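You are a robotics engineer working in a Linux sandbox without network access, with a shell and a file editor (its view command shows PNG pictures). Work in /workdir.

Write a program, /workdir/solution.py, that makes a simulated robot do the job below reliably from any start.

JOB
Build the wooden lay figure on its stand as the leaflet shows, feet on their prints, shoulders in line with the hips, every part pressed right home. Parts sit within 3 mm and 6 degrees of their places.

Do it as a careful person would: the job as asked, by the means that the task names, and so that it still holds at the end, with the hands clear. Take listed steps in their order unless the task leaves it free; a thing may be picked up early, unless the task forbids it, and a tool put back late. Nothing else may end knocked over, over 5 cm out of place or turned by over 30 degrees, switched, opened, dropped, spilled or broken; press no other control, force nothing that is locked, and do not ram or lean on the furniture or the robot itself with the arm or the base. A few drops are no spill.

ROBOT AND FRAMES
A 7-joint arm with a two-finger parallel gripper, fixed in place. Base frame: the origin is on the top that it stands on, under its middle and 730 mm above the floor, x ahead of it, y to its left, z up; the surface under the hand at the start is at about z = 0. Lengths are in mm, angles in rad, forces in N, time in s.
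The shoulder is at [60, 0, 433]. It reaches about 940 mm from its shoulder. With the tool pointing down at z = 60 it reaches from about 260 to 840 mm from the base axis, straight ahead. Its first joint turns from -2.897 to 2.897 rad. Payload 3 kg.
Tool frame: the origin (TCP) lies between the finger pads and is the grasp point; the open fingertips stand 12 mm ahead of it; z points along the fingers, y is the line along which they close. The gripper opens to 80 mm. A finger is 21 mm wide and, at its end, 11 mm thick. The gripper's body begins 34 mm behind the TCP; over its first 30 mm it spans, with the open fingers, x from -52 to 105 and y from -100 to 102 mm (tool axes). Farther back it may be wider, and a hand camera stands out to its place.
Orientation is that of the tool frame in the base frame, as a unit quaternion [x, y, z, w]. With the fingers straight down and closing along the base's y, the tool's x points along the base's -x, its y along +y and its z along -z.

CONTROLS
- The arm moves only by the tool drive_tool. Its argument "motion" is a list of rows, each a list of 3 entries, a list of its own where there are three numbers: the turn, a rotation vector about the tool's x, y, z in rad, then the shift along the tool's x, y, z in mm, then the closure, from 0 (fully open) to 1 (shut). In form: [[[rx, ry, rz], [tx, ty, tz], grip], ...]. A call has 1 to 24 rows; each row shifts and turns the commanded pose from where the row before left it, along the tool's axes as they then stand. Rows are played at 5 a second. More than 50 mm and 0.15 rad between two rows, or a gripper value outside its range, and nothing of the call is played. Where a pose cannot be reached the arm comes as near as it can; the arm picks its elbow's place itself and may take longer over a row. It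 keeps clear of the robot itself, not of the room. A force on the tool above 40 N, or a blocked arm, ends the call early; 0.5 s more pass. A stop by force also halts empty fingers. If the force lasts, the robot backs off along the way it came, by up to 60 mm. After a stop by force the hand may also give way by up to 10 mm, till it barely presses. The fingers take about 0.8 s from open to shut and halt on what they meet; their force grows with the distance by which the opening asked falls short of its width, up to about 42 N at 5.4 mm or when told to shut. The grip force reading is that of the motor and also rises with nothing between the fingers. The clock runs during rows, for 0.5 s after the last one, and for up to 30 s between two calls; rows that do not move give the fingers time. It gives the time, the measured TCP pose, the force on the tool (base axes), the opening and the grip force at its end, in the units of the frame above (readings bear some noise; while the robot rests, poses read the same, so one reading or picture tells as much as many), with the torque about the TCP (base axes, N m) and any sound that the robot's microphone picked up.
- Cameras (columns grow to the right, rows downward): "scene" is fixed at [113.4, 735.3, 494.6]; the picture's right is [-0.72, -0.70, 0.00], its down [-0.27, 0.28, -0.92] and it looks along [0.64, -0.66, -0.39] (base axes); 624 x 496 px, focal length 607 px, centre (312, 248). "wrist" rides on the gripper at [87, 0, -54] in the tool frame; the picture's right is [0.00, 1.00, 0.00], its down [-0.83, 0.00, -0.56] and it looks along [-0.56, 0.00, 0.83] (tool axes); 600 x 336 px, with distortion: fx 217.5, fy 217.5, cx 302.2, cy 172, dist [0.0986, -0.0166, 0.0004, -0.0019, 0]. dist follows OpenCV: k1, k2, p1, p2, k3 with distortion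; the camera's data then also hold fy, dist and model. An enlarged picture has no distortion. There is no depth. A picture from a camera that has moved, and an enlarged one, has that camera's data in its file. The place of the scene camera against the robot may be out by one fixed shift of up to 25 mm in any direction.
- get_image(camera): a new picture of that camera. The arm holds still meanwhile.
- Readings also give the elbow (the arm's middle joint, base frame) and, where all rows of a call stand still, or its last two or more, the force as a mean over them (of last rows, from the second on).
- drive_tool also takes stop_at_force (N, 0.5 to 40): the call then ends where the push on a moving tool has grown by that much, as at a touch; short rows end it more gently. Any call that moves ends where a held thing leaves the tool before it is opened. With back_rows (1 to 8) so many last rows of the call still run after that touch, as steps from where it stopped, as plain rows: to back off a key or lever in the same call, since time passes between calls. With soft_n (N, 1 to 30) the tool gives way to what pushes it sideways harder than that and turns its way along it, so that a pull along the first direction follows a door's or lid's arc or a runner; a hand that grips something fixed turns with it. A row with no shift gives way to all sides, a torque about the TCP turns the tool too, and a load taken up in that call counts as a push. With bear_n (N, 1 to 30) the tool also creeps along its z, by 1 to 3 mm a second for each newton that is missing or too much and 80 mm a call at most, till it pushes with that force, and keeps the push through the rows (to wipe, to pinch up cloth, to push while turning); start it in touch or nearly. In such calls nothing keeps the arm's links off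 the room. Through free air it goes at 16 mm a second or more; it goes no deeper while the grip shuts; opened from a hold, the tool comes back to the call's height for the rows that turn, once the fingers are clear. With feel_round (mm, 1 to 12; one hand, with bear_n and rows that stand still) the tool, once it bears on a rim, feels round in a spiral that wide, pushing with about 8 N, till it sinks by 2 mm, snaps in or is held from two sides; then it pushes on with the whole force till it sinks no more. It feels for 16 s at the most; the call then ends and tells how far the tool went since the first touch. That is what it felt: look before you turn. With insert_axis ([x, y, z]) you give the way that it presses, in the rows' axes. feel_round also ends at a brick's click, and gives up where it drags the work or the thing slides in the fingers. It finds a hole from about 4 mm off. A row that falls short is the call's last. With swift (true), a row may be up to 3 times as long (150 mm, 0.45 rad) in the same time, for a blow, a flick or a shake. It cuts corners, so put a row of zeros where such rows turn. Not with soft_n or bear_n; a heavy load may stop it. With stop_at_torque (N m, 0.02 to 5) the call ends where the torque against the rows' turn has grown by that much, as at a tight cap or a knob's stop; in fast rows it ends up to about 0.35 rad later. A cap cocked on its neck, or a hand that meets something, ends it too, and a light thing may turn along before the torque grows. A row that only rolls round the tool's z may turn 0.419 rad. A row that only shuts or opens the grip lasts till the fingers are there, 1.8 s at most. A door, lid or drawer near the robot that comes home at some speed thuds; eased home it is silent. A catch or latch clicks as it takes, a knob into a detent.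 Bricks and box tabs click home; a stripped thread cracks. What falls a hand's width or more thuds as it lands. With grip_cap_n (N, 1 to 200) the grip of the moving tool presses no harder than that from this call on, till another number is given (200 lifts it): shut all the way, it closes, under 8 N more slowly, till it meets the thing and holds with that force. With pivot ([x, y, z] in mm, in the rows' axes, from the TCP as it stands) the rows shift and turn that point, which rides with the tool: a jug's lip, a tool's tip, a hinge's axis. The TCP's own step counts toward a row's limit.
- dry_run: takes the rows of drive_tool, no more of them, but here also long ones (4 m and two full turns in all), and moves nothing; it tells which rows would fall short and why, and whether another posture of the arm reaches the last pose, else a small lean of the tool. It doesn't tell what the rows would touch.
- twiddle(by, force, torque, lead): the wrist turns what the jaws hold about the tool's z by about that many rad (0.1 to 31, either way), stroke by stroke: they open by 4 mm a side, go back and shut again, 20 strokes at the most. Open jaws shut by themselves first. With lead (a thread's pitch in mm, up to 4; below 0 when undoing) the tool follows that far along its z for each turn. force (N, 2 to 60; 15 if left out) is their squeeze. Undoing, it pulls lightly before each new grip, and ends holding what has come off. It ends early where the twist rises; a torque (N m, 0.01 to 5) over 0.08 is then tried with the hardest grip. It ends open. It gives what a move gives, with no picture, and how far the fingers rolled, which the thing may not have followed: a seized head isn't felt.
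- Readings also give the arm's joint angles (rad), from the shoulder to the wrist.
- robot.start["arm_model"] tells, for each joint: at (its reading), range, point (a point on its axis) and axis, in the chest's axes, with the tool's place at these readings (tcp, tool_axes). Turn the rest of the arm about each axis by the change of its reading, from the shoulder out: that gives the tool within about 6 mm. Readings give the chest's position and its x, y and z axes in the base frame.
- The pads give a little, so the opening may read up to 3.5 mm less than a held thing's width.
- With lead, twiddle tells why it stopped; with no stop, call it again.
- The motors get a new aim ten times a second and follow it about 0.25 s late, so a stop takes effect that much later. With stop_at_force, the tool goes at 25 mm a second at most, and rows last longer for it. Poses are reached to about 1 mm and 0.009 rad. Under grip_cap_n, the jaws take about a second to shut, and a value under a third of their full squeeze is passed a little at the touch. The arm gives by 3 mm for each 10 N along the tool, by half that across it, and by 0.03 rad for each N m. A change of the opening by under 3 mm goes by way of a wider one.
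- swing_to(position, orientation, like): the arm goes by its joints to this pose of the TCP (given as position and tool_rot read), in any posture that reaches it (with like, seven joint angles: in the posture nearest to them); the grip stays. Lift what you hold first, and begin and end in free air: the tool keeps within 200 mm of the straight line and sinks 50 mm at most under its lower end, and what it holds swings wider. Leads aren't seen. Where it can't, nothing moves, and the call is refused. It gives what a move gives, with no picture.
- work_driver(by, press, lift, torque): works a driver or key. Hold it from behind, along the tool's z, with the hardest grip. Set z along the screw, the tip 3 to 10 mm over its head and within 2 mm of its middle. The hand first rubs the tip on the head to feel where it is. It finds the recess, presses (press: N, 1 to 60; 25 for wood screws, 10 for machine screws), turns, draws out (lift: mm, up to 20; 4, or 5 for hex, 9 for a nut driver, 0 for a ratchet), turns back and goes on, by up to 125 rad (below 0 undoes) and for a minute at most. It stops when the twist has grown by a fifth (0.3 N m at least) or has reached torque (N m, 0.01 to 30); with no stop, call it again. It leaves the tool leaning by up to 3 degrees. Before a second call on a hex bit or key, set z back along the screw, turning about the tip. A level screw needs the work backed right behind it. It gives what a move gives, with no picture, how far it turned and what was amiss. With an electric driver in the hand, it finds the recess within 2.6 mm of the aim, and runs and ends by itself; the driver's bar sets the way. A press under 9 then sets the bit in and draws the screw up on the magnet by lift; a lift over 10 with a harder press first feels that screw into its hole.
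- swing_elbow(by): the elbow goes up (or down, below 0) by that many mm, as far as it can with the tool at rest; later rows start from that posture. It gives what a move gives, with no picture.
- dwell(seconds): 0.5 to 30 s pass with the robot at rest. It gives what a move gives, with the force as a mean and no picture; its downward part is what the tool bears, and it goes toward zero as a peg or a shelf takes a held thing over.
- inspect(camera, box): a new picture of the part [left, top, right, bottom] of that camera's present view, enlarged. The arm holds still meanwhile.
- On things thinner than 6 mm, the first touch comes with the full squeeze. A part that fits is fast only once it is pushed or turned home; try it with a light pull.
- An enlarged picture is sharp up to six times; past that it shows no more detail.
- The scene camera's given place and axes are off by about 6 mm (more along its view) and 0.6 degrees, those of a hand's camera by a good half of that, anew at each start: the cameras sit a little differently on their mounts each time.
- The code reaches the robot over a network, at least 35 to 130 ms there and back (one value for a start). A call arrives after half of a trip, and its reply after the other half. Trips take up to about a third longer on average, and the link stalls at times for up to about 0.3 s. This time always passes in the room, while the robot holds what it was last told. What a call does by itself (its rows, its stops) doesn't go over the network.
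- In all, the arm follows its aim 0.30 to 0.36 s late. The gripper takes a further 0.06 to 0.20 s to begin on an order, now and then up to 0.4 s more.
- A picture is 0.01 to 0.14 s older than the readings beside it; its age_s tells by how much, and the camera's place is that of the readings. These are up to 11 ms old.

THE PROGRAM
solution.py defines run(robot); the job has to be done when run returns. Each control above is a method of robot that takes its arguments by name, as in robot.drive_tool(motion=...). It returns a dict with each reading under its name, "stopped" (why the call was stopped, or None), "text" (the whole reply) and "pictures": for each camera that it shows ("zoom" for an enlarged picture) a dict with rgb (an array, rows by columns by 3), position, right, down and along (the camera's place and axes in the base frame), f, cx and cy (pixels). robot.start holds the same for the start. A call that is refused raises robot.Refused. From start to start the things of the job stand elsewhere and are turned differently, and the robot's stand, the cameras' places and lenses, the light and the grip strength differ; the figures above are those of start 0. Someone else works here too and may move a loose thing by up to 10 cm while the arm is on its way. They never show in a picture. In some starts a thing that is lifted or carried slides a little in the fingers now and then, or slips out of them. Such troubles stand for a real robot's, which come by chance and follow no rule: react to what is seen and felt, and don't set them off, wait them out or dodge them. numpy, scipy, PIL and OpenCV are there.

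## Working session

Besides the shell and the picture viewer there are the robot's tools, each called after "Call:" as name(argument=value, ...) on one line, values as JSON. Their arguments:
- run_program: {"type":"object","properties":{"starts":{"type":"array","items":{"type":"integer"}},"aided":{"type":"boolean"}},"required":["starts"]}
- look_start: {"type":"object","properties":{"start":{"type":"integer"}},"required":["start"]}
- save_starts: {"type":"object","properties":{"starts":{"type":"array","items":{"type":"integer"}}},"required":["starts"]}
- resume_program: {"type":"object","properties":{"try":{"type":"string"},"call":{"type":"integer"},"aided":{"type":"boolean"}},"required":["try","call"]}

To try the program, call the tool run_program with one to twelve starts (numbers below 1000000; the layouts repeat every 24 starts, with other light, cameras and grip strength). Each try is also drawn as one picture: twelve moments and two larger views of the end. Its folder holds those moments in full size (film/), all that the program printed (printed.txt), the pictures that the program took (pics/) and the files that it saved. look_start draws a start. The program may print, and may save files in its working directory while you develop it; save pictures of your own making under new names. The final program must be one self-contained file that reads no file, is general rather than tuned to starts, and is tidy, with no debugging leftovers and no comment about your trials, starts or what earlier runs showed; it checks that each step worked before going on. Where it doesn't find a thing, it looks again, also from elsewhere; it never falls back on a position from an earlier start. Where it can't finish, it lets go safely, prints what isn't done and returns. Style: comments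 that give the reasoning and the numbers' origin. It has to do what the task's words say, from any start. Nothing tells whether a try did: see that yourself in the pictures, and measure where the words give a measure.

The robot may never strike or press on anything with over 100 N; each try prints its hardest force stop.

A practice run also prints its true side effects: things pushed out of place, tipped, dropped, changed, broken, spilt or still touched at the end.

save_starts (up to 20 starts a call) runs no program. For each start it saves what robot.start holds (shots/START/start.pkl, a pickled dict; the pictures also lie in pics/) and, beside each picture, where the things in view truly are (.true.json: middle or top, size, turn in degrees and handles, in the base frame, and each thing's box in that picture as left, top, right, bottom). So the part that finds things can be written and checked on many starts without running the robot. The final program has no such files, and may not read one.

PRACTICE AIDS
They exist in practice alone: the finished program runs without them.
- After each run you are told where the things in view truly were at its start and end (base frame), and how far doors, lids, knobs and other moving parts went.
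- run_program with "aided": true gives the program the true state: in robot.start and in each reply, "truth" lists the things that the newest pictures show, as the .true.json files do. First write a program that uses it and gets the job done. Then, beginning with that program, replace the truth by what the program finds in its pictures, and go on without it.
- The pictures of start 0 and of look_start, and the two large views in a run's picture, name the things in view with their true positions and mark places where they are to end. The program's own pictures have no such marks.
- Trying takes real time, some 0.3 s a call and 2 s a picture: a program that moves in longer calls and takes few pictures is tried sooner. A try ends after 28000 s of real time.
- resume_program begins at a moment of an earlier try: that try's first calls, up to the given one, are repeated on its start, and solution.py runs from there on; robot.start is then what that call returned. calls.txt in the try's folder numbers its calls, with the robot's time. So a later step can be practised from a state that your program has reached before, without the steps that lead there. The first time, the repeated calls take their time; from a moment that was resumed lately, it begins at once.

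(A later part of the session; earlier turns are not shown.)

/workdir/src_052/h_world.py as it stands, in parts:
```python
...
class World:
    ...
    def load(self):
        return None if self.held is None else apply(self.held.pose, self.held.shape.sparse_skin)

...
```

```bash
cd /workdir && sed -n 1,140p src/h_world.py; echo ......; sed -n 280,367p src/j_job.py
```

```text
# ---------------------------------------------------------------------------
# What stands where, and how to go and look.
# ---------------------------------------------------------------------------
SCENE_SLACK = {"scene": (1.0, 1.0, 1.0, 1e-3, 1e-3, 1e-3)}  # how far the two cameras may disagree


@cache
def figure_shape(built):
    lofts = [(apply(np.frombuffer(place).reshape(4, 4), rings), stuff)
             for kind, place in built for rings, stuff in SHAPES[kind].lofts]
    return Shape(PRINTS.lofts + DISC.lofts + lofts)


class World:
    def __init__(self, robot):
        self.robot, self.chance = robot, np.random.default_rng(0)
        self.bench = self.stand = self.leaflet = self.held = None
        self.table = np.array([MAT_LOW - 400, MAT_HIGH + 40.0])  # in the bench's frame, till its edges are seen
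        self.built = []    # (kind, home on the stand) of the parts that are on the figure
        self.amiss = None  # (part, home) for one of them that isn't quite home
        self.loose, self.strays, self.scene_aligned = None, [], False
        self.shunned = []  # tool poses at which something went wrong
        self.parked = Counter()  # how often each kind of part has been put down on the mat
        # Big things are sampled more coarsely and get a margin for that. From its columns the robot keeps 20 mm.
        self.margins = {DISC: 1.0, RACK: 1.0, PLATE: 3.0, COLUMNS: 19.0, LEAFLET: 7.0}

    def fixtures(self):
        """All but the loose parts, as bodies."""
        return self.surroundings() + [Body(shape, self.stand, FIXED) for shape in (DISC, PRINTS)] + [
            Part(kind, self.stand @ home) for kind, home in self.built]

    def surroundings(self):
        things = ((RACK, self.bench), (PLATE, np.eye(4)), (COLUMNS, np.eye(4)), (LEAFLET, self.leaflet))
        return [Body(shape, where, FIXED) for shape, where in things if where is not None]

    def in_hand(self):
        return [self.held] if self.held else []

    def floor(self, points):
        """The level of the disc, the mat or the table under points in the bench's frame."""
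        on_disc = norm((points - apply(inv(self.bench), self.stand[:3, 3]))[..., :2]) < 57
        return np.where(on_disc, 0, np.where(on_mat(points), MAT_LEVEL, TABLE_LEVEL))

    def space(self, without=()):
        bodies = [b for b in self.fixtures() + (self.loose or []) if b not in without]
        clouds = [(apply(b.pose, b.shape.skin), self.margins.get(b.shape, 0.0)) for b in bodies]
        clouds += [(apply(self.bench, np.r_[MAT_RIM, STUDS.skin]), -1.0)] + [(points, 2.0) for points in self.strays]
        if self.leaflet is None:  # it may stand anywhere behind the mat
            wall = apply(LEAFLET_LEAN, grid(np.arange(-500, 501, 12), [0], np.arange(0, 310, 12)))
            clouds.append((apply(self.bench, wall + [0, MAT_LOW[1] - 5, TABLE_LEVEL]), 7.0))
        if self.loose is None:  # so may the parts, up to the height of the arms on their rack
            lid = grid(np.arange(-420, 421, 14), np.arange(-260, 261, 14), [RACK_TOP[2, 3] + 10])
            clouds.append((apply(self.bench, lid), 7.0))
        # The room is unknown beyond the leaflet's back and the table's far end: keep out of there.
        heights = np.arange(0, 600, 20)
        fence = np.r_[grid(np.arange(-500, 501, 20), [MAT_LOW[1] - 270], heights),
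                      grid([MAT_HIGH[0] + 170], np.arange(-420, 301, 20), heights)]
        return Space(self.robot.kinematics, self.bench, clouds + [(apply(self.bench, fence), 10.0)])

    def load(self):
        return None if self.held is None else apply(self.held.pose, self.held.shape.sparse_skin)

    def step_clear(self, space, room=0.0):
        """Move straight out into the open, unless the hand is there already and has that much room."""
        robot, hand = self.robot, (self.robot.opening, self.load())
        if not space.in_the_open(robot.tool, *hand, slack=4) or space.gap(robot.tool, *hand) < room:
            # Where no posture is found for any way, the arm is left to find one itself.
            out = (space.way_out(robot.tool, robot.q, *hand, room=room)
                   or space.way_out(robot.tool, None, *hand, room=room))
            robot.feel_to(out[0] if out else shift(*(40 * unit(EZ - robot.tool[:3, 2]))) @ robot.tool, 10)

    def travel(self, space, goal, q):
        robot, load = self.robot, self.load()
        self.step_clear(space)
        end, stops = (goal, q), space.route(robot.q, q, robot.opening, load)
        if stops is None:  # either end may lie in a pocket between things, which only a straight move gets through
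            self.step_clear(space, room=FAR - 5)
            end = space.way_out(*end, robot.opening, load, room=FAR - 5) or end
            stops = space.route(robot.q, end[1], robot.opening, load)
            if stops is None:
                raise Trouble("there is no clear way for the arm")
        if self.held:  # should it slip out, it has to land on the table and stay there
            stops = space.taut(robot.q, stops, robot.opening, load)
        for stop in stops:
            if self.held or robot.kinematics.leeway(stop) < CRAMPED:
                robot.glide(stop)
            elif stop is not stops[-1]:
                robot.swing_joints(stop)
        cramped = robot.kinematics.leeway(end[1]) < CRAMPED
        if not cramped:
            robot.swing(*end)
        if cramped or end[0] is not goal:
            robot.feel_to(goal)

    def viewpoints(self, space, targets, distance, blockers):
        """Random clear poses that aim the wrist camera at a target: (pose, posture, cost, targets in sight)."""
        robot, count = self.robot, 320
        aims = targets[self.chance.integers(len(targets), size=count)]
        # Far out the tool has to lean outward, and close in toward the base, to be within reach.
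        outward = np.cross(unit(aims * [1, 1, 0]), EZ) * np.interp(norm(aims[:, :2]), [200, 400, 700, 900],
                                                                   [-0.4, 0, 0, 0.5])[:, None]
        lean = outward + self.chance.normal(0, [0.25, 0.25, 0], (count, 3))
        tools = turn(lean) @ turn(np.outer(self.chance.uniform(0, 2 * np.pi, count), EZ)) @ DOWN
        sights = unit(self.chance.uniform([-0.4, -0.45, 1], [0.4, 0.25, 1], (count, 3)))  # above the fingers
        reach = apply(robot.mount, sights * distance * self.chance.uniform(0.9, 1.25, (count, 1)))
        tools[:, :3, 3] = aims - (tools[:, :3, :3] @ reach[..., None])[..., 0]
        postures, strain = robot.kinematics.solve(tools)
        easy, found = np.isfinite(strain) & (robot.kinematics.leeway(postures) > CRAMPED), []
        for k in np.flatnonzero(easy & (space.link_gaps(postures) > ROOMY + 5)):
            if not space.in_the_open(tools[k], robot.opening, self.load(), slack=-3):
                continue
            view = View("wrist", robot.lenses["wrist"], tools[k] @ robot.mount, tools[k], robot.opening)
            seen = view.shows(view.project(targets), 12)
            held = [(part.shape, part.place_in(view)) for part in self.in_hand()]
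            seen[seen] = ~hidden(view, targets[seen], hand_blockers(view) + held + blockers)
            found.append((tools[k], postures[k], strain[k] + norm(lean[k]), seen))
        return found

    def look_round(self, targets, distance, count, half=None, on_table=True, calibrating=False):
        """Pictures of the targets from `count` places, chosen to tell the most about where they are."""
        robot, space = self.robot, self.space()
        self.step_clear(space)
        blockers = [(b.shape, b.pose) for b in self.fixtures() + (self.loose or [])]
        options = []
        for tool, q, cost, seen in self.viewpoints(space, targets, distance, blockers):
            eye = tool @ robot.mount
            rays = targets - eye[:3, 3]
            if on_table:  # against the wooden floor a part hardly shows
                worth = seen * np.where(self.over_table(eye[:3, 3], rays), 1, 0.15)
            else:
                worth = seen * 1.0
            # How the picture of each target moves with the target, and with the camera on its mount.
            across = (np.eye(3) - unit(rays)[:, None] * unit(rays)[..., None]) * (
                worth * distance / norm(rays))[:, None, None]
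            if calibrating:
                turning = np.cross(rays[:, None], eye[:3, :3].T).swapaxes(1, 2) / distance
                across = np.concatenate([across, across @ eye[:3, :3], across @ turning], 2)
            options.append((tool, q, cost, across.swapaxes(1, 2) @ across))
......
            raise Trouble(f"the {kind} didn't go home")
        self.leave_on(min(world.due()[1], key=lambda home: norm((home - seat)[:3, 3])), stop)

    def reseat(self, part, home):
        """Grip a part of the figure that isn't quite home, turn it into line and press it down again."""
        world, robot = self.world, self.robot
        self.reseated[home.tobytes()] += 1
        whole, world.built = world.built, [entry for entry in world.built if entry[1] is not home]
        site = Site(world, part, part.twins(24), lift=0)
        move = Move(part, site, site, HARD)
        try:
            if move.cost < np.inf:
                world.loose.append(part)
                self.grip(move)
                self.measure(at_figure=True)  # the closing fingers may have turned it
                now = inv(world.stand) @ robot.tool @ world.held.pose
                seat = min(Part(part.kind, home).twins(360), key=lambda seat: norm((seat - now)[:3, :3].ravel()))
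                self.press(seat)
                self.leave_on(home, move.take)
        finally:  # whatever happens, the hand must not pull at the figure
            if world.held:
                self.let_go(move.take)
            if part in world.loose:
                world.loose.remove(part)
            if move.cost == np.inf:
                world.built = whole

    def let_go(self, stop):
        self.world.held = None
        self.robot.open_to(stop.opening)
        self.robot.feel_to(shift(*(stop.empty[0] - stop.tool)[:3, 3]) @ self.robot.tool, 8)

    def leave_on(self, home, stop):
        """Let go of the part on the figure, and see that it stays in its place."""
        world, kind, count = self.world, self.world.held.kind, len(self.world.built)
        world.built.append((kind, home))
        self.let_go(stop)
        shape = SHAPES[kind]
        world.judge(world.close_views(apply(world.stand @ home, shape.centre), shape.radius + 25), count)
        if len(world.built) == count:
            raise Trouble(f"the {kind} didn't stay in its place")
        if world.amiss:
            world.review()

    def set_down(self):
        """Leave the held part on a free spot or, failing that, where it came from."""
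        world, robot, held = self.world, self.robot, self.world.held
        site = parking_for(world, held, self.move.part.middle())
        stop = site.stop(inv(held.pose), self.move.width) or self.move.take
        world.travel(world.space(), *stop.laden)
        # It may have slid since it was last seen, so the whole way down is felt.
        robot.drive(shift(0, 0, stop.lift) @ stop.tool, 5, stop_at_force=4)
        if not robot.stopped:
            robot.drive(shift(0, 0, -1.5) @ stop.tool, 1.5, stop_at_force=4)
        world.loose.append(Part(held.kind, stop.place))
        world.parked[held.kind] += 1
        self.surveyed = stop.place[2, 2] > 0.99  # if it isn't standing, it may roll or topple
        self.let_go(stop)

    def stand_down(self):
        """Leave nothing in the hand and the hand clear, and tell what isn't done."""
        world, robot = self.world, self.robot
        if world.held:
            try:
                self.set_down()
            except (Trouble, robot.controls.Refused):  # lower it onto whatever lies below
                robot.drive(shift(0, 0, -robot.tool[2, 3]) @ robot.tool, 5, stop_at_force=3)
                world.held = None
                robot.open_to(min(robot.opening + 12, FULLY_OPEN))
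        if world.bench is not None:
            with suppress(Trouble, robot.controls.Refused):
                world.look_round(apply(world.stand, [150 * EZ]), 400, 1, on_table=False)  # well back from the figure
        if world.wanted():
            print(f"Not done: {', '.join(world.wanted())} not on the figure.")
        elif world.amiss:
            print(f"Not done: the {world.amiss[0].kind} may not be right home.")
        elif not self.finished:
            print("Not done: the figure could not be checked.")
        else:
            print("The figure is built" + (", but a joint wasn't heard to latch." if self.open_joints() > 0 else "."))


def run(robot):
    builder = Builder(robot)
    try:
        builder.work()
    finally:
        builder.stand_down()
```

View /workdir/runs/056_start1045/pics/000_scene.png

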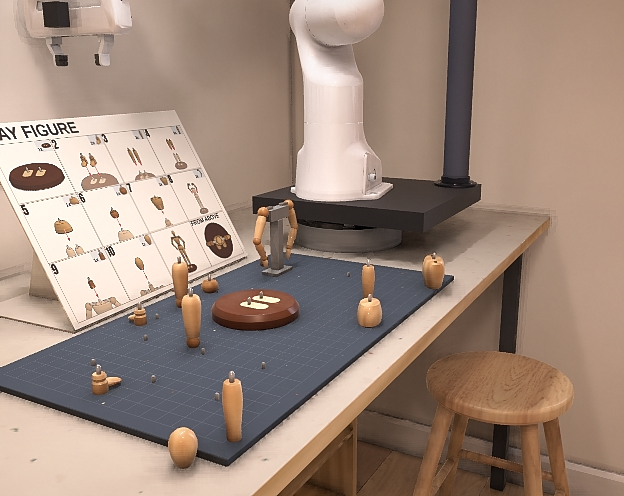

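```bash
cd /workdir && cat src/e_space.py; sed -n 140,290p src/h_world.py
```

```text
# ---------------------------------------------------------------------------
# Keeping clear of things.
# ---------------------------------------------------------------------------
FAR = 30.0   # clearances are not told apart beyond this
ROOMY = 14.0  # enough for a swing, which may stray some mm from the posture asked for
TIGHT = 2.5  # the least for a straight move: a part's place and the hand's are each good to about 1 mm
LINK = 66.0  # the radius of the arm's links, with half the spacing of the points that they are checked against
LEVERS = np.array([900, 900, 500, 600, 330, 330, 130])  # mm that the hand moves at most for a radian of each joint
CRUISE = TABLE_LEVEL + 100  # swings pass over the tallest loose part (82 mm), in case one has been moved
CEILING = 830.0  # the room overhead is unknown, so nothing goes much higher than the elbow, at 760 mm


def box_gaps(x, y, z, boxes):
    """The distance of each point from the nearest of the boxes; 0 inside."""
    squares = 0
    for along, (low, high) in zip((x, y, z), boxes.T.astype(np.float32)):
        squares = squares + np.maximum(np.maximum(low[:, None] - along, along - high[:, None]), 0) ** 2
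    return np.sqrt(squares.min(0))


def gaps_to_hand(x, y, z, opening):
    """For points in the tool frame."""
    gaps = np.minimum(box_gaps(x, abs(y) - np.float32(opening / 2), z, FINGER_BOXES), box_gaps(x, y, z, BULK_BOXES))
    for (_, middle, back), radius in zip(BULK_CENTRES.tolist(), BULK_RADII.tolist()):
        gaps = np.minimum(gaps, np.sqrt(x * x + (y - middle) ** 2 + (z - back) ** 2) - radius)
    return gaps


@cache
def hand_corners(opening):
    """The hand's outermost points, and how far it reaches round each."""
    finger = FINGER_BOXES + [0, opening / 2, 0]
    corners = np.concatenate([grid(*corners.T) for corners in (*finger, *finger * [1, -1, 1], *BULK_BOXES)])
    return np.r_[corners, BULK_CENTRES], np.r_[np.zeros(len(corners)), BULK_RADII]


def on_mat(points, margin=0.0):
    """For points in the bench's frame."""
    within = (points[..., :2] > MAT_LOW - margin) & (points[..., :2] < MAT_HIGH + margin)
    return within[..., 0] & within[..., 1]


class Space:
    """What the robot has to keep clear of: the table, the mat and clouds of points, each with a margin."""

    def __init__(self, kinematics, bench, clouds):
        self.kinematics, self.to_bench = kinematics, inv(bench)
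        points = np.concatenate([points for points, _ in clouds])
        self.columns = np.ascontiguousarray(points.T, np.float32)
        self.margins = np.concatenate([np.full(len(points), margin) for points, margin in clouds])
        self.tree = cKDTree(points)

    def plus(self, points):
        """The same with one more obstacle for the hand, too small to matter to the arm."""
        more = copy(self)
        more.columns = np.hstack([self.columns, np.float32(points.T)])
        more.margins = np.r_[self.margins, np.zeros(len(points))]
        return more

    def height(self, points):
        local = apply(self.to_bench, points)
        return local[..., 2] - np.where(on_mat(local, 1), MAT_LEVEL, TABLE_LEVEL)

    def hand_gap(self, tool, opening):
        back = inv(tool).astype(np.float32)
        x, y, z = back[:3, :3] @ self.columns + back[:3, 3:]
        # All of the hand lies within 120 mm of the tool's axis, and near the fingertips within 70 mm.
        girth = np.where(z < 0, np.float32(120 + FAR), np.float32(70 + FAR))
        near = np.flatnonzero((z < 13 + FAR) & (x * x + y * y < girth * girth))
        gaps = gaps_to_hand(x[near], y[near], z[near], opening) - self.margins[near]
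        corners, radii = hand_corners(opening)
        # Brushing the table does no harm, so it may come nearer than other things.
        return min(gaps.min(initial=FAR), (self.height(apply(tool, corners)) - radii).min() + 1.5)

    def load_gap(self, tool, load):
        """`load` is the skin of a held part in the tool frame."""
        points = apply(tool, load)
        gaps, k = self.tree.query(points, distance_upper_bound=FAR)
        return min((gaps - self.margins[np.minimum(k, len(self.margins) - 1)]).min(), self.height(points).min(), FAR)

    def link_gaps(self, q):
        """The room round the forearm and the wrist, which are taken as balls of LINK mm."""
        (tools, points, axes), balls = self.kinematics.forward(q), self.kinematics.links(q)
        shoulder, wrist, last = points[:, 1], balls[:, 0], balls[:, -1]
        gaps, k = self.tree.query(balls, eps=0.03, distance_upper_bound=LINK + 2 * FAR)
        gaps = np.minimum(gaps - np.r_[self.margins, 0][k], self.height(balls)).min(1) - LINK
        # The robot won't fold its wrist nearer than this to its shoulder, a bar of 170 mm along the second axis.
        for point, least in ((wrist, 150), (wrist + 91 * axes[:, 5], 136), (last - 30 * axes[:, 6], 119)):
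            along = np.clip(((point - shoulder) * axes[:, 1]).sum(1, keepdims=True), -85, 85)
            gaps = np.minimum(gaps, norm(point - shoulder - along * axes[:, 1]) - least)
        return np.minimum(gaps, FAR).clip(max=CEILING - np.maximum(balls[..., 2].max(1), tools[:, 2, 3]))

    def gap(self, tool, opening, load=None):
        return min(self.hand_gap(tool, opening), FAR if load is None else self.load_gap(tool, load))

    def in_the_open(self, tool, opening, load=None, slack=0.0):
        lowest = min((apply(self.to_bench @ tool, points)[:, 2] - radii).min()
                     for points, radii in [hand_corners(opening)] + ([] if load is None else [(load, 0)]))
        return lowest > CRUISE - slack and self.gap(tool, opening, load) > ROOMY + 2 - slack

    def way_out(self, tool, q, opening, load=None, first=None, room=0.0):
        """The end (pose, posture) of a straight move into the open, or None. Without q, only the hand is considered."""
        back = -tool[:3, 2]
        ways = [back, EZ, back + EZ] + [np.r_[np.cos(a), np.sin(a), up] for up in (3.5, 1.7, 0.7) for a in circle(8)]
        least = min(self.gap(tool, opening, load) - 0.5, 4)
        for way in unit(np.array(ways if first is None else [first] + ways)):
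            distance = 3
            while distance < 240:
                end = shift(*way * distance) @ tool
                gap = self.gap(end, opening, load)
                if gap < least:
                    break
                if distance > 25 and gap > room and self.in_the_open(end, opening, load):
                    if q is None:
                        return end, None
                    postures, strain = self.kinematics.solve([shift(*way * distance / 2) @ tool, end], q)
                    if (np.isfinite(strain).all() and abs(postures - q).max() < 0.9
                            and (self.link_gaps(postures) > [4, ROOMY]).all()):
                        return end, postures[1]
                    break
                distance += np.clip(gap - least, min(distance, 7), 15)
        return None

    def can_swing(self, a, b, opening, load, ends, rooms):
        """The arm keeps to the way less well between its ends, so there it needs more room than it has at those."""
        postures = np.linspace(a, b, int(abs(b - a) @ LEVERS / 12) + 2)  # checked every 12 mm
        least = np.minimum((rooms + 0.08 * abs(postures[:, None] - ends) @ LEVERS).min(1), FAR - 2)
        if (self.link_gaps(postures) < np.minimum(least, rooms.min())).any():
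            return False
        tools = self.kinematics.forward(postures)[0]
        if tools[:, 2, 3].min() < tools[[0, -1], 2, 3].min() - 15:
            return False  # it would sag toward the parts
        order = np.argsort(np.arange(len(tools)) % 5, kind="stable")  # a coarse pass first finds most faults
        return all(self.gap(tools[k], opening, load) >= least[k] for k in order)

    def rooms(self, ends, opening, load):
        """The clearance that can be asked for at the two ends of a way."""
        gaps = [self.gap(tool, opening, load) for tool in self.kinematics.forward(ends)[0]]
        return np.min([gaps, self.link_gaps(ends), [ROOMY] * 2], 0) - 2

    def route(self, start, end, opening, load=None):
        """Postures to swing through from one to another, as low as is clear; None if there is no way."""
        ends = np.array([start, end])
        tools, rooms, known = self.kinematics.forward(ends)[0], self.rooms(ends, opening, load), {}

        def clear(a, b):
            key = a.tobytes() + b.tobytes()
            if key not in known:
                known[key] = self.can_swing(a, b, opening, load, ends, rooms)
            return known[key]

        def lifted(k, level):
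            goal = shift(0, 0, max(level - tools[k, 2, 3], 0)) @ tools[k]
            change = self.kinematics.solve(goal, ends[k])[0][0] - ends[k]  # the nearest posture will do,
            return ends[k] + change / max(1, abs(change[[0, 2]]).max() / 0.4)  # but not one with the elbow flung out

        if clear(start, end):
            return [end]
        levels = np.arange(tools[:, 2, 3].min() + 45, 520, 45)
        for level in levels:
            up, over = lifted(0, level), lifted(1, level)
            for stops in ([up], [over], [up, over]):
                if all(map(clear, [start] + stops, stops + [end])):
                    return stops + [end]
        # Beside or under something: try detours through postures near the two ends, and high between them.
        chance = np.random.default_rng(0)
        firsts, lasts = [], []
        for _ in range(40):
            for found, home in ((firsts, start), (lasts, end)):
                q = home + chance.normal([0, -0.25, 0, 0, 0, 0, 0], [0.3, 0.25, 0.1, 0.35, 0.3, 0.3, 0.5])
                q = np.clip(q, self.kinematics.low + CRAMPED, self.kinematics.high - CRAMPED)
                if clear(home, q):
                    found.append(q)
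            for a, b in [(a, b) for a in firsts[-4:] for b in lasts[-4:]]:
                high = (a + b) / 2 - [0, 0.3, 0, 0.2, 0, 0, 0]
                for stops in ([a, b], [a, high, b]):
                    if all(map(clear, stops, stops[1:])):
                        return stops + [end]
        return None

    def taut(self, start, stops, opening, load):
        """The route drawn as straight as is clear. Its arcs may lead high up, or out over the floor."""
        kinematics, ends = self.kinematics, np.array([start, stops[-1]])
        limits, path, changed = (opening, load, ends, self.rooms(ends, opening, load)), [start], False
        for stop in stops:
            path += list(np.linspace(path[-1], stop, int(abs(stop - path[-1]) @ LEVERS / 500) + 2)[1:])
        for _, k in itertools.product(range(10), range(1, len(path) - 1)):
            before, tool, behind = kinematics.forward(np.array(path[k - 1:k + 2]))[0]
            chord = (behind - before)[:3, 3]
            share = np.clip((tool - before)[:3, 3] @ chord / (chord @ chord + 1e-9), 0.3, 0.7)
            pull = (before - tool)[:3, 3] + share * chord
            # All the way to the chord, else half of it, else only sideways.
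            for way in (way for way in (pull, pull / 2, pull * [1, 1, 0]) if norm(way) > (8 if changed else 20)):
                (q,), (strain,) = kinematics.solve(shift(*way) @ tool, path[k])
                if (strain < np.inf and kinematics.leeway(q) > CRAMPED
                        and self.in_the_open(shift(*way) @ tool, opening, load, slack=4)
                        and self.can_swing(path[k - 1], q, *limits) and self.can_swing(q, path[k + 1], *limits)):
                    path[k], changed = q, True
                    break
        return path[1:] if changed else stops
            options.append((tool, q, cost, across.swapaxes(1, 2) @ across))
        chosen, known = [], 0.02 * np.eye(9 if calibrating else 3)
        for _ in range(min(count, len(options))):
            visited = [robot.q] + [option[1] for option in chosen]
            gains = [np.linalg.slogdet(known + info)[1].mean() - 0.1 * cost - 0.03 * abs(q - visited).max(1).min()
                     for _, q, cost, info in options]
            chosen.append(options.pop(int(np.argmax(gains))))
            known = known + chosen[-1][3]
        views = []
        while chosen:
            tool, q, _, _ = chosen.pop(int(np.argmin([abs(option[1] - robot.q).sum() for option in chosen])))
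            try:
                self.travel(space, tool, q)
            except Trouble:
                if robot.stopped:
                    raise
                continue  # the other pictures will have to do
            views.append(robot.look(None if half is None else targets.mean(0), half))
        if not views:
            raise Trouble("there is no place to look from")
        return views

    def over_table(self, eye, rays):
        """Which rays end on the table."""
        ends = eye + rays * (self.bench[2, 3] + TABLE_LEVEL - eye[2]) / np.minimum(rays[..., 2:], -1e-3)
        local = apply(inv(self.bench), ends)[..., :2]
        return ((local > self.table[0]) & (local < self.table[1])).all(-1)

    def figure(self, doubt, count=None):
        """The stand and the first `count` of the parts built on it, as one body."""
        built = tuple((kind, home.tobytes()) for kind, home in self.built[:count])
        return Body(figure_shape(built), self.stand, doubt)

    def find_stand(self):
        """Look for the stand from where the hand is; failing that, from higher up and facing other ways."""
        robot = self.robot
        for roll in (None, None, -0.8, -2.4, 0.8, -3.3, 1.8):
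            if roll is not None:
                robot.swing_joints(np.r_[robot.q[:6], roll])
            middle = spot_stand(robot.look(), robot.tool[:3, 3], 650)
            if middle is not None:
                views = [robot.look(middle, 75)]
                disc = best_fit(DISC, [shift(*middle)], views, (12, 6, 3), FLAT)
                stand = best_fit(PRINTS, [shift(*disc.pose[:3, 3]) @ turn(a * EZ) for a in circle(18)], views,
                                 (4, 2, 1), (2, 2, *FLAT[2:]))
                if stand.support > 0.45:
                    self.bench = self.stand = stand.pose
                    return
            if robot.tool[2, 3] < 400:
                robot.drive(shift(0, 0, 420 - robot.tool[2, 3]) @ robot.tool, 40)
        raise Trouble("the stand is nowhere to be seen")

    def calibrate_wrist(self):
        """Find the camera's true place on the hand from pictures of the stand's prints."""
        views = self.look_round(self.bench[None, :3, 3] + [0, 0, 10], 205, 6, half=55, calibrating=True)
        stand = self.figure((8, 8, 2, 0.003, 0.003, 0.05))
        first = fit([stand], views, (9, 5), cameras={"wrist": (4, 4, 4, 0.01, 0.01, 0.01)})["wrist"]
        stand.shape = PRINTS
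        second = fit([stand], views, (3, 1.5, 0.8, 0.5), cameras={"wrist": (3, 3, 3, 0.01, 0.01, 0.01)})["wrist"]
        if stand.support < 0.55:
            raise Trouble("the stand's prints don't fit the pictures")
        self.robot.mount = self.robot.mount @ first @ second
        self.bench = self.stand = levelled(stand.pose)

    def find_leaflet(self):
        wall = apply(LEAFLET_LEAN, grid(np.arange(-320, 321, 80), [0], [50, 220])) + [0, MAT_LOW[1] - 45, TABLE_LEVEL]
        self.leaflet = find_leaflet(self.look_round(apply(self.bench, wall), 380, 3, on_table=False), self.bench)

    def wanted(self):
        """The kinds of the parts that should be lying about."""
        kinds = [kind for kind, homes in STEPS for _ in homes]
        for kind in [kind for kind, _ in self.built] + [part.kind for part in self.in_hand()]:
            kinds.remove(kind)
        return kinds

    def survey(self):
        """Find all the loose parts: from all round, then from nearby where in doubt."""
        for reach in (45, 160):  # how far beyond the mat to search
            low, high = np.maximum(MAT_LOW - reach, self.table[0]), np.minimum(MAT_HIGH + reach, self.table[1])
            targets = apply(self.bench, grid(*map(np.arange, low, high, (40, 40)), [TABLE_LEVEL + 20]))
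            covered = [b.shape.inside(apply(inv(b.pose), targets), 5) for b in self.fixtures()]
            views = self.look_round(targets[~np.any(covered, 0)], 280, 10)
            self.check_bench(views)
            self.table = table_edges(views, self.bench, self.table)
            if self.built:
                views += self.review()
            region = np.r_[low - 60, TABLE_LEVEL - 3], np.r_[high + 60, RACK_TOP[2, 3]]
            self.identify(views, region)
            doubts = [part.middle() for part in self.loose if not part.sure]
            if len(self.loose) < len(self.wanted()):
                doubts += [points.mean(0) for points in self.strays[:4]]
            for point in doubts:
                views += self.look_round(point[None], 200, 3, half=60)
            if doubts:
                self.identify(views, region)
            if len(self.loose) == len(self.wanted()):
                return

    def identify(self, views, region):
        (kind, homes), wanted = self.due(), self.wanted()
        expected = [part for part in self.loose or [] if part.sure and part.kind != "arm"]
        expected += [Part("arm", self.bench @ slot @ shift(0, 0, z)) for z in (1, 10) for slot in RACK_SLOTS]
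        expected += [Part(kind, self.stand @ home @ shift(0, 0, 2)) for home in homes]  # one dropped onto its pin
        self.loose, self.strays = Finder(views, self).find(wanted, [p for p in expected if p.kind in wanted], *region)
        for part, home in itertools.product(list(self.loose), homes):
            if part.kind == kind and self.is_on(part, home):
                self.loose.remove(part)
                self.built.append((kind, home))
                self.amiss = part, home

    def is_on(self, part, home):
        """Whether at least 3 mm of the pin or peg is in its hole."""
        local = inv(self.stand @ home) @ part.pose
        return norm(local[:2, 3]) < 3 and -3 < local[2, 3] < entered(part.kind) and local[2, 2] > 0.95

    def check_bench(self, views):
        """The bench and the stand are loose too: measure them anew, and search for the stand if it has gone."""
        others = self.surroundings() + self.in_hand()
        figure = self.figure(FLAT)
        fit([figure], views, (8, 4, 2), others)
        for view in views:
            middle = spot_stand(view, self.stand[:3, 3], 130) if figure.support < 0.55 else None
            if middle is not None:
                starts = [shift(*middle[:2], self.stand[2, 3]) @ turn(a * EZ) @ turn(heading(self.stand) * EZ)
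                          for a in np.linspace(-1.3, 1.3, 7)]
                figure = best_fit(figure.shape, [figure.pose] + starts, nearest_views(views, middle, 5),
                                  (10, 5, 3, 2), FLAT, others)
        if figure.support < 0.35:
            raise Trouble("the stand isn't to be seen")
        carried = figure.pose @ inv(self.stand) @ self.bench
        bench = best_fit(Shape(MAT.lofts + RACK.lofts, gap=2), [self.bench, carried], views, (10, 5, 2.5), FLAT)
        self.stand = levelled(figure.pose)
        if bench.support > 0.45:
            self.bench = levelled(bench.pose)

    def review(self):
        """Look the whole figure over and judge each of its parts. Returns the wrist camera's views."""
        top = max(home[2, 3] + HEIGHT.get(kind, 0) for kind, home in self.built)
        targets = apply(self.stand, np.concatenate([ring(35, 35, z, 6) for z in np.linspace(10, top, 4)]))
        views = self.look_round(targets, 200 + top / 4, 3, half=top / 2 + 45, on_table=False)
        heights = np.arange(35, top + 35, 90) if self.scene_aligned else []
        sides = [self.robot.look(apply(self.stand, z * EZ), 58, "scene") for z in heights]
        self.judge(views + sides, 0)
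        if self.amiss:  # make sure from nearer, before handling the figure again
            part, home = self.amiss
            near = self.look_round(part.middle() + ring(30, 30, 0, 6), 190, 3, part.shape.radius + 25, on_table=False)
            self.judge(views + sides + near, 0)
            if self.amiss and self.amiss[1] is not home:
                self.amiss = None
        return views
```

```bash
cd /workdir && sed -n 1,125p src/j_job.py; cat exp/t2.py | head -120; grep -n "MAT_LOW\b.*=\|MAT_HIGH.*=" src/*.py | head -3
```

```text
# ---------------------------------------------------------------------------
# The job.
# ---------------------------------------------------------------------------
IN_HAND = (3, 0.7, 3, 0.06, 0.15, 0.06)  # the pads centre a part, but it may slide and swivel between them
EASY, HARD, DESPERATE = 4.0, 7.0, 13.0  # limits for a Move's cost
UNLATCHED = ("pelvis", "arm")  # these only rest in their places; all other joints latch with a snap
NOTHING_TO_MEASURE = ValueError, IndexError, cv2.error  # what comes of a picture that shows none of what it should
MOST_SETBACKS, MOST_REPEATS = 25, 7  # in all, and the very same one in a row
MOST_PARKINGS, MOST_RESEATINGS = 5, 2  # for each kind of part, and for each place


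class Builder:
    def __init__(self, controls):
        self.robot = Robot(controls)
        self.world = World(self.robot)
        self.move = None  # the one by which the held part was taken
        self.calibrated = self.surveyed = self.looked_ahead = self.finished = False
        self.setbacks, self.setbacks_at_grip = [], 0
        self.reseated = Counter()
        self.toe_checks = {4, 6, 9, 13}  # counts of parts: after the shins, the thighs, the chest and the head

    def work(self):
        while not self.finished and len(self.setbacks) < MOST_SETBACKS:
            try:
                self.advance()
            except (Trouble, self.robot.controls.Refused, *NOTHING_TO_MEASURE) as trouble:
                print(f"Setback: {trouble}.")
                self.surveyed = False
                self.setbacks.append((str(trouble), len(self.world.built)))
                if self.setbacks[-MOST_REPEATS:] == self.setbacks[-1:] * MOST_REPEATS:
                    return

    def advance(self):
        """Do the next thing that the state of the work calls for."""
        world = self.world
        if self.robot.opening < EMPTY:
            world.held = None
        if not self.calibrated:
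            world.find_stand()
            world.calibrate_wrist()
            self.calibrated = True
        elif not self.surveyed:
            if world.leaflet is None:
                world.find_leaflet()
            world.survey()
            if not world.scene_aligned:
                world.align_scene()
            self.surveyed = True
        elif world.held:
            self.deliver()
        elif self.can_mend():
            self.reseat(*world.amiss)
        elif self.open_joints() > 0 and len(world.built) in self.toe_checks:
            self.toe_checks.remove(len(world.built))
            self.latch_feet()
        elif world.due()[0]:
            self.fetch(self.clear_ahead() or self.choose())
        else:
            self.look_over()

    def can_mend(self):
        return self.world.amiss and self.reseated[self.world.amiss[1].tobytes()] < MOST_RESEATINGS

    def open_joints(self):
        """How many of the figure's joints have not been heard to latch, or have been heard to come loose."""
        return sum(kind not in UNLATCHED for kind, _ in self.world.built) - self.robot.latched

    def latch_feet(self):
        """A shin's snap may pop its foot loose. No push from above latches that again, but a touch on the toe does."""
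        world, robot, space = self.world, self.robot, self.world.space()
        for _, home in world.built[:2]:
            plan = self.open_joints() > 0 and toe_touch(space, world.stand @ home)
            if plan:
                over, out = plan
                world.step_clear(space)
                robot.open_to(0)
                world.travel(space, *out)
                robot.feel_to(over, 8)
                robot.settle(over, np.zeros(3), 0.7)
                robot.drive(shift(0, 0, -5) @ over, 1, stop_at_force=2)  # a hard push would twist the foot
                robot.feel_to(over)
                robot.feel_to(out[0], 8)

    def look_over(self):
        """The last check. If a joint is still open, it may be the head's, which gets another push."""
        world = self.world
        world.review()
        if world.due()[0]:
            raise Trouble(f"the {world.due()[0]} has come off")
        if not self.can_mend() and self.open_joints() > 0:
            kind, (home,) = STEPS[-1]
            world.amiss = Part(kind, world.stand @ home), home
        self.finished = not self.can_mend()

    def clear_ahead(self):
        """A move that brings forward a part which the finished figure would put out of reach, or None."""
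        world, later = self.world, copy(self.world)
        if self.looked_ahead or world.due()[0] in ("foot", "shin"):  # so far the figure is lower than a loose thigh
            return None
        for kind, homes in STEPS:
            parts = [part for part in later.loose if part.kind == kind]
            for part in parts if kind != world.due()[0] and not world.parked[kind] else []:
                trapped = all(plan(later, part, EASY).cost == np.inf for plan in (homing, parking))
                if trapped and (move := parking(world, part, EASY)).cost < np.inf:
                    return move
            if parts:
                later.built = later.built + [(kind, home) for home in homes]
                later.loose = [part for part in later.loose if part.kind != kind]
        self.looked_ahead = True
        return None

    def choose(self):
        """The next move toward the leaflet's next step."""
        world, kind = self.world, self.world.due()[0]
        parts, may_park = [part for part in world.loose if part.kind == kind], world.parked[kind] < MOST_PARKINGS
        if not parts:
            raise Trouble(f"no {kind} is to be seen")
        # The harder of a pair goes first, so that it has the choice of places.
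        for direct in sorted((homing(world, part, HARD) for part in parts), key=lambda move: -move.cost):
            if direct.cost > EASY and may_park:  # laid down in the open, it may be taken in a better way
                limit = min(direct.cost - 1.5, HARD)
                move = parking(world, direct.part, limit)
                if move.cost < limit and (direct.cost == np.inf or homing(*after(world, move), limit).cost < limit):


# ---- dev tail
import pickle, time, traceback, builtins
np.set_printoptions(suppress=True, precision=2, linewidth=170)
def fmt(m): return str(np.round(m[:3,3],2))+str(np.round(Rotation.from_matrix(m[:3,:3]).as_euler('ZYX',degrees=True),1))
def dumpv(vs): return [dict(name=v.name,pic=dict(jpg=cv2.imencode('.jpg',v.rgb,[1,95])[1],f=v.f,cx=v.middle[0]+.5,cy=v.middle[1]+.5),eye=v.eye,tool=v.tool,opening=v.opening) for v in vs]
_run=run
MOST_SETBACKS=10
def run(controls):
    G={'calls':0,'truth':{},'clock':0}; D={'ev':[],'start':{k:v for k,v in controls.start.items()}}
    def state(w): return dict(bench=w.bench,stand=w.stand,leaflet=w.leaflet,table=w.table,built=list(w.built),loose=[(p.kind,p.pose,p.sure) for p in w.loose or []],strays=w.strays,held=w.held and (w.held.kind,w.held.pose),tool=w.robot.tool,q=w.robot.q,opening=w.robot.opening,mount=w.robot.mount,scene_eye=w.robot.scene_eye,shunned=list(w.shunned))
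    def P(*a): print('#%d t%.0f'%(G['calls'],G['clock']),*a)
    class Spy:
        def __getattr__(s,n):
            f=getattr(controls,n)
            if n in('start','Refused'): return f
            def g(**k):
                G['calls']+=1
                try: r=f(**k)
                except controls.Refused as e: P('  REFUSED',np.array(k.get('like',0)),np.array(k.get('position',0))); raise
                G['clock']=r.get('clock',G['clock'])
                if n=='swing_to' and abs(np.array(r['joint angles'])-k['like'])[[1,3,4,5,6]].max()>.25: P('  POSTURE',np.array(k['like']),np.array(r['joint angles'])-k['like'])
                if n=='inspect' and r.get('truth'): G['truth']=r['truth']; D['ev'].append(('truth',G['calls'],r['truth']))
                extra=[l for l in r['text'].splitlines() if l.startswith('heard') or 'short' in l]
                if n=='inspect':
                    if extra: P('    . inspect',extra)
                else:
                    if r['stopped'] or extra or norm(np.array(r['force']))>3 and not G.get('pressing'): P('    .',n,(r['stopped'] or '')[:50],'F',r['force'],'w',r['grip_width'],extra)
                return r
            return g
    def wrap(cls,name,after=None,before=None):
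        f=getattr(cls,name)
        def g(self,*a,**k):
            if before: before(self,*a,**k)
            t=time.process_time(); r=f(self,*a,**k)
            if after: after(self,r,time.process_time()-t,*a,**k)
            return r
        setattr(cls,name,g)
    def tl(m): return np.degrees(np.arccos(np.clip(-m[2,2],-1,1)))
    views=[]
    wrap(Robot,'look',lambda s,r,t,*a,**k:views.append(r))
    def dump(tag,w): D['ev'].append((tag,G['calls'],state(w),dumpv(views))); views.clear()
    wrap(World,'calibrate_wrist',lambda w,r,t:(P('bench',fmt(w.bench)),dump('cal',w)))
    wrap(World,'find_leaflet',lambda w,r,t:(P('leaflet',w.leaflet is not None),dump('leaflet',w)))
    wrap(World,'survey',lambda w,r,t:(P('survey %.0fs'%t,len(w.loose),'of',len(w.wanted()),'strays',len(w.strays),' '.join('%s%s%s%s'%(p.kind,'' if p.sure else '?','' if p.pose[2,2]>.95 else '_',np.round(p.middle()[:2]).astype(int)) for p in w.loose)),dump('survey',w)))
    wrap(World,'align_scene',lambda w,r,t:(P('scene',w.scene_aligned,np.round(w.robot.scene_eye[:3,3]-controls.start['pictures']['scene']['position'],1)),dump('scene',w)))
    wrap(World,'refit',lambda w,r,t,p:(P('  refit %.2f'%r.support,np.round(r.middle()-p.middle(),1)),dump('refit',w)))
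    def bf(b,m):
        P('FETCH',m.part.kind,np.round(m.part.middle()),'cost %.1f w%.0f c%d,%d t%d>%d skew %.0f to'%(m.cost,m.width,m.contact[0],m.contact[2],tl(m.take.tool),tl(m.leave.tool),np.degrees(norm(rotvec(inv(m.first)@m.final)))),np.round(m.leave.place[:3,3])); dump('fetch',b.world)
    wrap(Builder,'fetch',lambda b,r,t,m:P('  lifted w',b.robot.opening),bf)
    _fit=fit
    def spyfit(bodies,*a,**k): G['fit']=bodies; return _fit(bodies,*a,**k)
    globals()['fit']=spyfit
    def am(b,r,t,at_figure=False):
        h=b.world.held; d=h.pose@b.move.final
        P('  measure %.2f'%h.support,'slide',np.round(apply(d,b.move.contact)-b.move.contact,1),np.round(np.degrees(rotvec(d)),1),'w',b.robot.opening,('fig %.2f/%d stand %s y%.1f'%(G['fit'][-1].support,G['fit'][-1].seen,np.round((inv(b.world.bench)@b.world.stand)[:3,3],1),np.degrees(heading(inv(b.world.bench)@b.world.stand)))) if at_figure else ''); dump('measure',b.world)
    wrap(Builder,'measure',am)
    def tru(b):
        w=b.world; o=[]
        for t in (G['truth']['things'] if isinstance(G['truth'],dict) and 'things' in G['truth'] else G['truth']):
            c=apply(inv(w.stand),t['centre'])
            if norm(c[:2])<50 and c[2]>0 and w.built[-1][0] in t['name']: o.append('%s%s y%.1f t%.1f'%(t['name'].split()[-1],np.round(c,1),(t['yaw']-np.degrees(heading(w.stand)))%360-180,t.get('tilt',0)))
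        P('  TRUE',' | '.join(o))
    wrap(Builder,'mount',None,lambda b,s:P('  mount cost %.1f tilt %.0f'%(s.cost,tl(s.tool))))
    wrap(Builder,'leave_on',lambda b,r,t,h,s:(P('  HOME',b.world.built[-1][0],len(b.world.built),'open',b.open_joints()),G['truth'] and tru(b)))
    def aj(w,r,t,V,first):
        base,*parts=G['fit']; o=[]
        for p in parts:
            h=min((h for k,hs in STEPS for h in hs if k==p.kind),key=lambda h:norm((base.pose@h-p.pose)[:3,3])); d=unstep(inv(base.pose@h)@p.pose)
            o.append('%s %.2f/%d %s %.1f'%(p.kind,p.support,p.seen,np.round(d[:3],1),np.degrees(norm(d[3:]))))
        P('  judge base %.2f'%base.support,' | '.join(o),'AMISS '+w.amiss[0].kind if w.amiss else ''); dump('judge',w)
    wrap(World,'judge',aj)
    wrap(Builder,'reseat',None,lambda b,p,h:P('RESEAT',p.kind))
    wrap(Builder,'height_over',lambda b,a,t,s:G.get('pressing') and G.setdefault('tr',[]).append('%.1f:%.0f,%.0f,%.0f'%(a,*b.robot.force)))
    wrap(Builder,'press',lambda b,r,t,*a:P('  press',r,' '.join(G.pop('tr'))))
    def bg(r,q): G['gq']=q
    wrap(Builder,'press',lambda *a:G.update(pressing=0),lambda *a:G.update(pressing=1))
    wrap(Builder,'latch_feet',lambda b,r,t:P('  toes done open',b.open_joints()),lambda b:P('TOES open',b.open_joints()))
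    wrap(Builder,'set_down',None,lambda b:P('  PARK'))
    wrap(Builder,'choose',lambda b,r,t:t>15 and P('choose cpu %.0f'%t))
    wrap(Builder,'clear_ahead',lambda b,r,t:t>1 and P('ahead cpu %.0f'%t,r and r.part.kind))
    adv=Builder.advance
    def advance(b):
        G['b']=b
        try: adv(b)
        except Trouble: dump('trouble',b.world); P('TROUBLE'); raise
        except Exception: print(traceback.format_exc()); raise
    Builder.advance=advance
    try: _run(Spy())
    except Exception: print(traceback.format_exc())
    finally:
        dump('end',G['b'].world); P('END built',len(G['b'].world.built),'setbacks',len(G['b'].setbacks),'open',G['b'].open_joints(),'cpu %.0f'%time.process_time()); pickle.dump(D,open('log.pkl','wb')); print("\n"*2500)
src/b_shapes.py:104:MAT_LOW, MAT_HIGH = np.array([-310, -160]), np.array([310, 180])
src/b_shapes.py:109:MAT = Shape([box((*MAT_LOW, TABLE_LEVEL), (*MAT_HIGH, MAT_LEVEL))], gap=4)
```

Call:
save_starts(starts=[1045])

```text
shots/1045: start.pkl, pics/000_scene.true.json, pics/000_wrist.true.json
```

```bash
cd /workdir && cat py; sed -n 1,40p t/sim2.py; cat t/ev.py | head -40; python3 - <<'E'
import pickle
d=pickle.load(open('shots/1045/start.pkl','rb'))
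print({k:v for k,v in d.items() if k not in('pictures','arm_model','text')})
E
ls shots | tr '\n' ' '
```

```text
#!/bin/bash
cd /workdir; PYTHONPATH=$PYTHONPATH:/workdir exec python3 "$@"
from t.sim import *
def play(w,verbose=True):
    b=Builder.__new__(Builder); b.world=w; b.robot=w.robot; b.looked_ahead=False; w.parked=Counter(); o=[]
    for n in range(22):
        kind,homes=w.due()
        if not kind: break
        if not any(p.kind==kind for p in w.loose): o.append(kind+' missing'); w.built.append((kind,homes[0])); continue
        t=time.time()
        try: m=b.clear_ahead() or b.choose()
        except Trouble as e:
            p=next(p for p in w.loose if p.kind==kind); o.append('**FAIL %s@%s (%.0fs)'%(kind,np.round(p.middle()[:2]).astype(int),time.time()-t)); w.loose.remove(p); w.built.append((kind,homes[0])); continue
        h=min(homes,key=lambda h:norm((w.stand@h-m.leave.place)[:3,3])); home=m.part.kind==kind and norm((w.stand@h-m.leave.place)[:3,3])<1
        if m.cost>3 or not home: o.append('%s%s@%s %s (%.0fs)'%('' if home else 'PARK ',m.part.kind,np.round(m.part.middle()[:2]).astype(int),desc(m),time.time()-t))
        w.loose.remove(m.part)
        if home: w.built.append((kind,h))
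        else:
            pl=m.leave.place; w.parked[m.part.kind]+=1
            if m.part.kind=='arm' and abs(pl[2,1])<.9:
                c=apply(pl,SHAPES['arm'].centre); ax=unit((pl[:3,:3]@(ELBOW-SHOULDER))*[1,1,0]); R=swing(pl[:3,1],np.sign(pl[2,1])*EZ)@pose(pl[:3,:3])
                pl=shift(c[0],c[1],16)@R@shift(*-SHAPES['arm'].centre); o[-1]+=' tumble'
            if m.part.kind=='foot' and .8<pl[2,2]<.99: pl=shift(*pl[:2,3],8)@turn(heading(pl)*EZ); o[-1]+=' topple'
            w.loose.append(Part(m.part.kind,pl))
    return o
def real(L):
    from t.ev import at
    for f in sorted(glob.glob('runs/0[3-9][0-9]_start*/log.pkl')+glob.glob('runs/028_start*/log.pkl')):
        r=f.split('/')[1]
        if int(r.split('start')[1])%24==L and not r.startswith('031'):
            try: return at(r,1,'scene')[0]
            except StopIteration: pass
    return offline(L)
if __name__=='__main__':
  for L in map(int,sys.argv[1:]):
    t0=time.time(); o=play(real(L)); print(L,'%.0fs'%(time.time()-t0),' | '.join(o),flush=True)
from dev import *
class C: pass
def events(r): return getlog(r)['ev']
def world_of(r,st,D=None):
    D=D or getlog(r); c=C(); c.start=D['start']; w=World(Robot(c)); R=w.robot
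    R.tool,R.q,R.opening,R.mount,R.scene_eye=st['tool'],st['q'],st['opening'],st['mount'],st['scene_eye']
    w.bench,w.leaflet,w.table,w.strays,w.shunned=st['bench'],st['leaflet'],st['table'],st['strays'],st['shunned']
    w.stand=st.get('stand',st['bench'])
    w.built=[(k,next(h for kk,hs in STEPS for h in hs if kk==k and np.allclose(h,p))) for k,p in st['built']]
    w.loose=[]
    for k,p,s in st['loose']: w.loose.append(Part(k,p)); w.loose[-1].sure=s
    if st['held']: w.held=Part(*st['held'],IN_HAND,np.array([0,0,2.5]))
    return w
def at(r,call,tag=None):
    D=getlog(r); e=next(e for e in D['ev'] if e[0]!='truth' and e[1]>=call and (tag is None or e[0]==tag)); return world_of(r,e[2],D),undump(e[3])
if __name__=='__main__':
    r=sys.argv[1]; ims=[]
    for c in sys.argv[2:]:
        w,V=at(r,int(c)); B=[w.figure(FIXED)]+([w.held] if w.held else [])+w.loose
        ims+=[overlay(v,B,k=720/v.size[0]) for v in V[-3:]]
    mont(ims,'v/a.jpg',2,1)
{'stopped': None, 'clock': 0.0, 'position': [404.4, -276.9, 355.2], 'tool_rot': [0.0, 1.0, 0.0, 0.0], 'force': [-0.6, -0.3, 0.9], 'moment': [-0.01, 0.0, 0.01], 'grip_width': 80.1, 'grasp_force': 0.0, 'joint angles': [-0.675, -0.213, -0.002, 2.52, 0.0, 0.834, -0.677], 'elbow': [71.7, -7.3, 757.4], 'chest position': [-0.1, -0.1, 433.0], 'chest axes': [[1.0, 0.0, 0.0], [0.0, 1.0, 0.0], [0.0, 0.0, 1.0]]}
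0 1 10 1016 1045 11 12 13 14 15 16 17 176 18 19 2 20 200 21 22 224 23 248 272 296 3 320 344 368 392 4 416 440 464 488 5 512 536 560 584 6 608 7 8 9 
```

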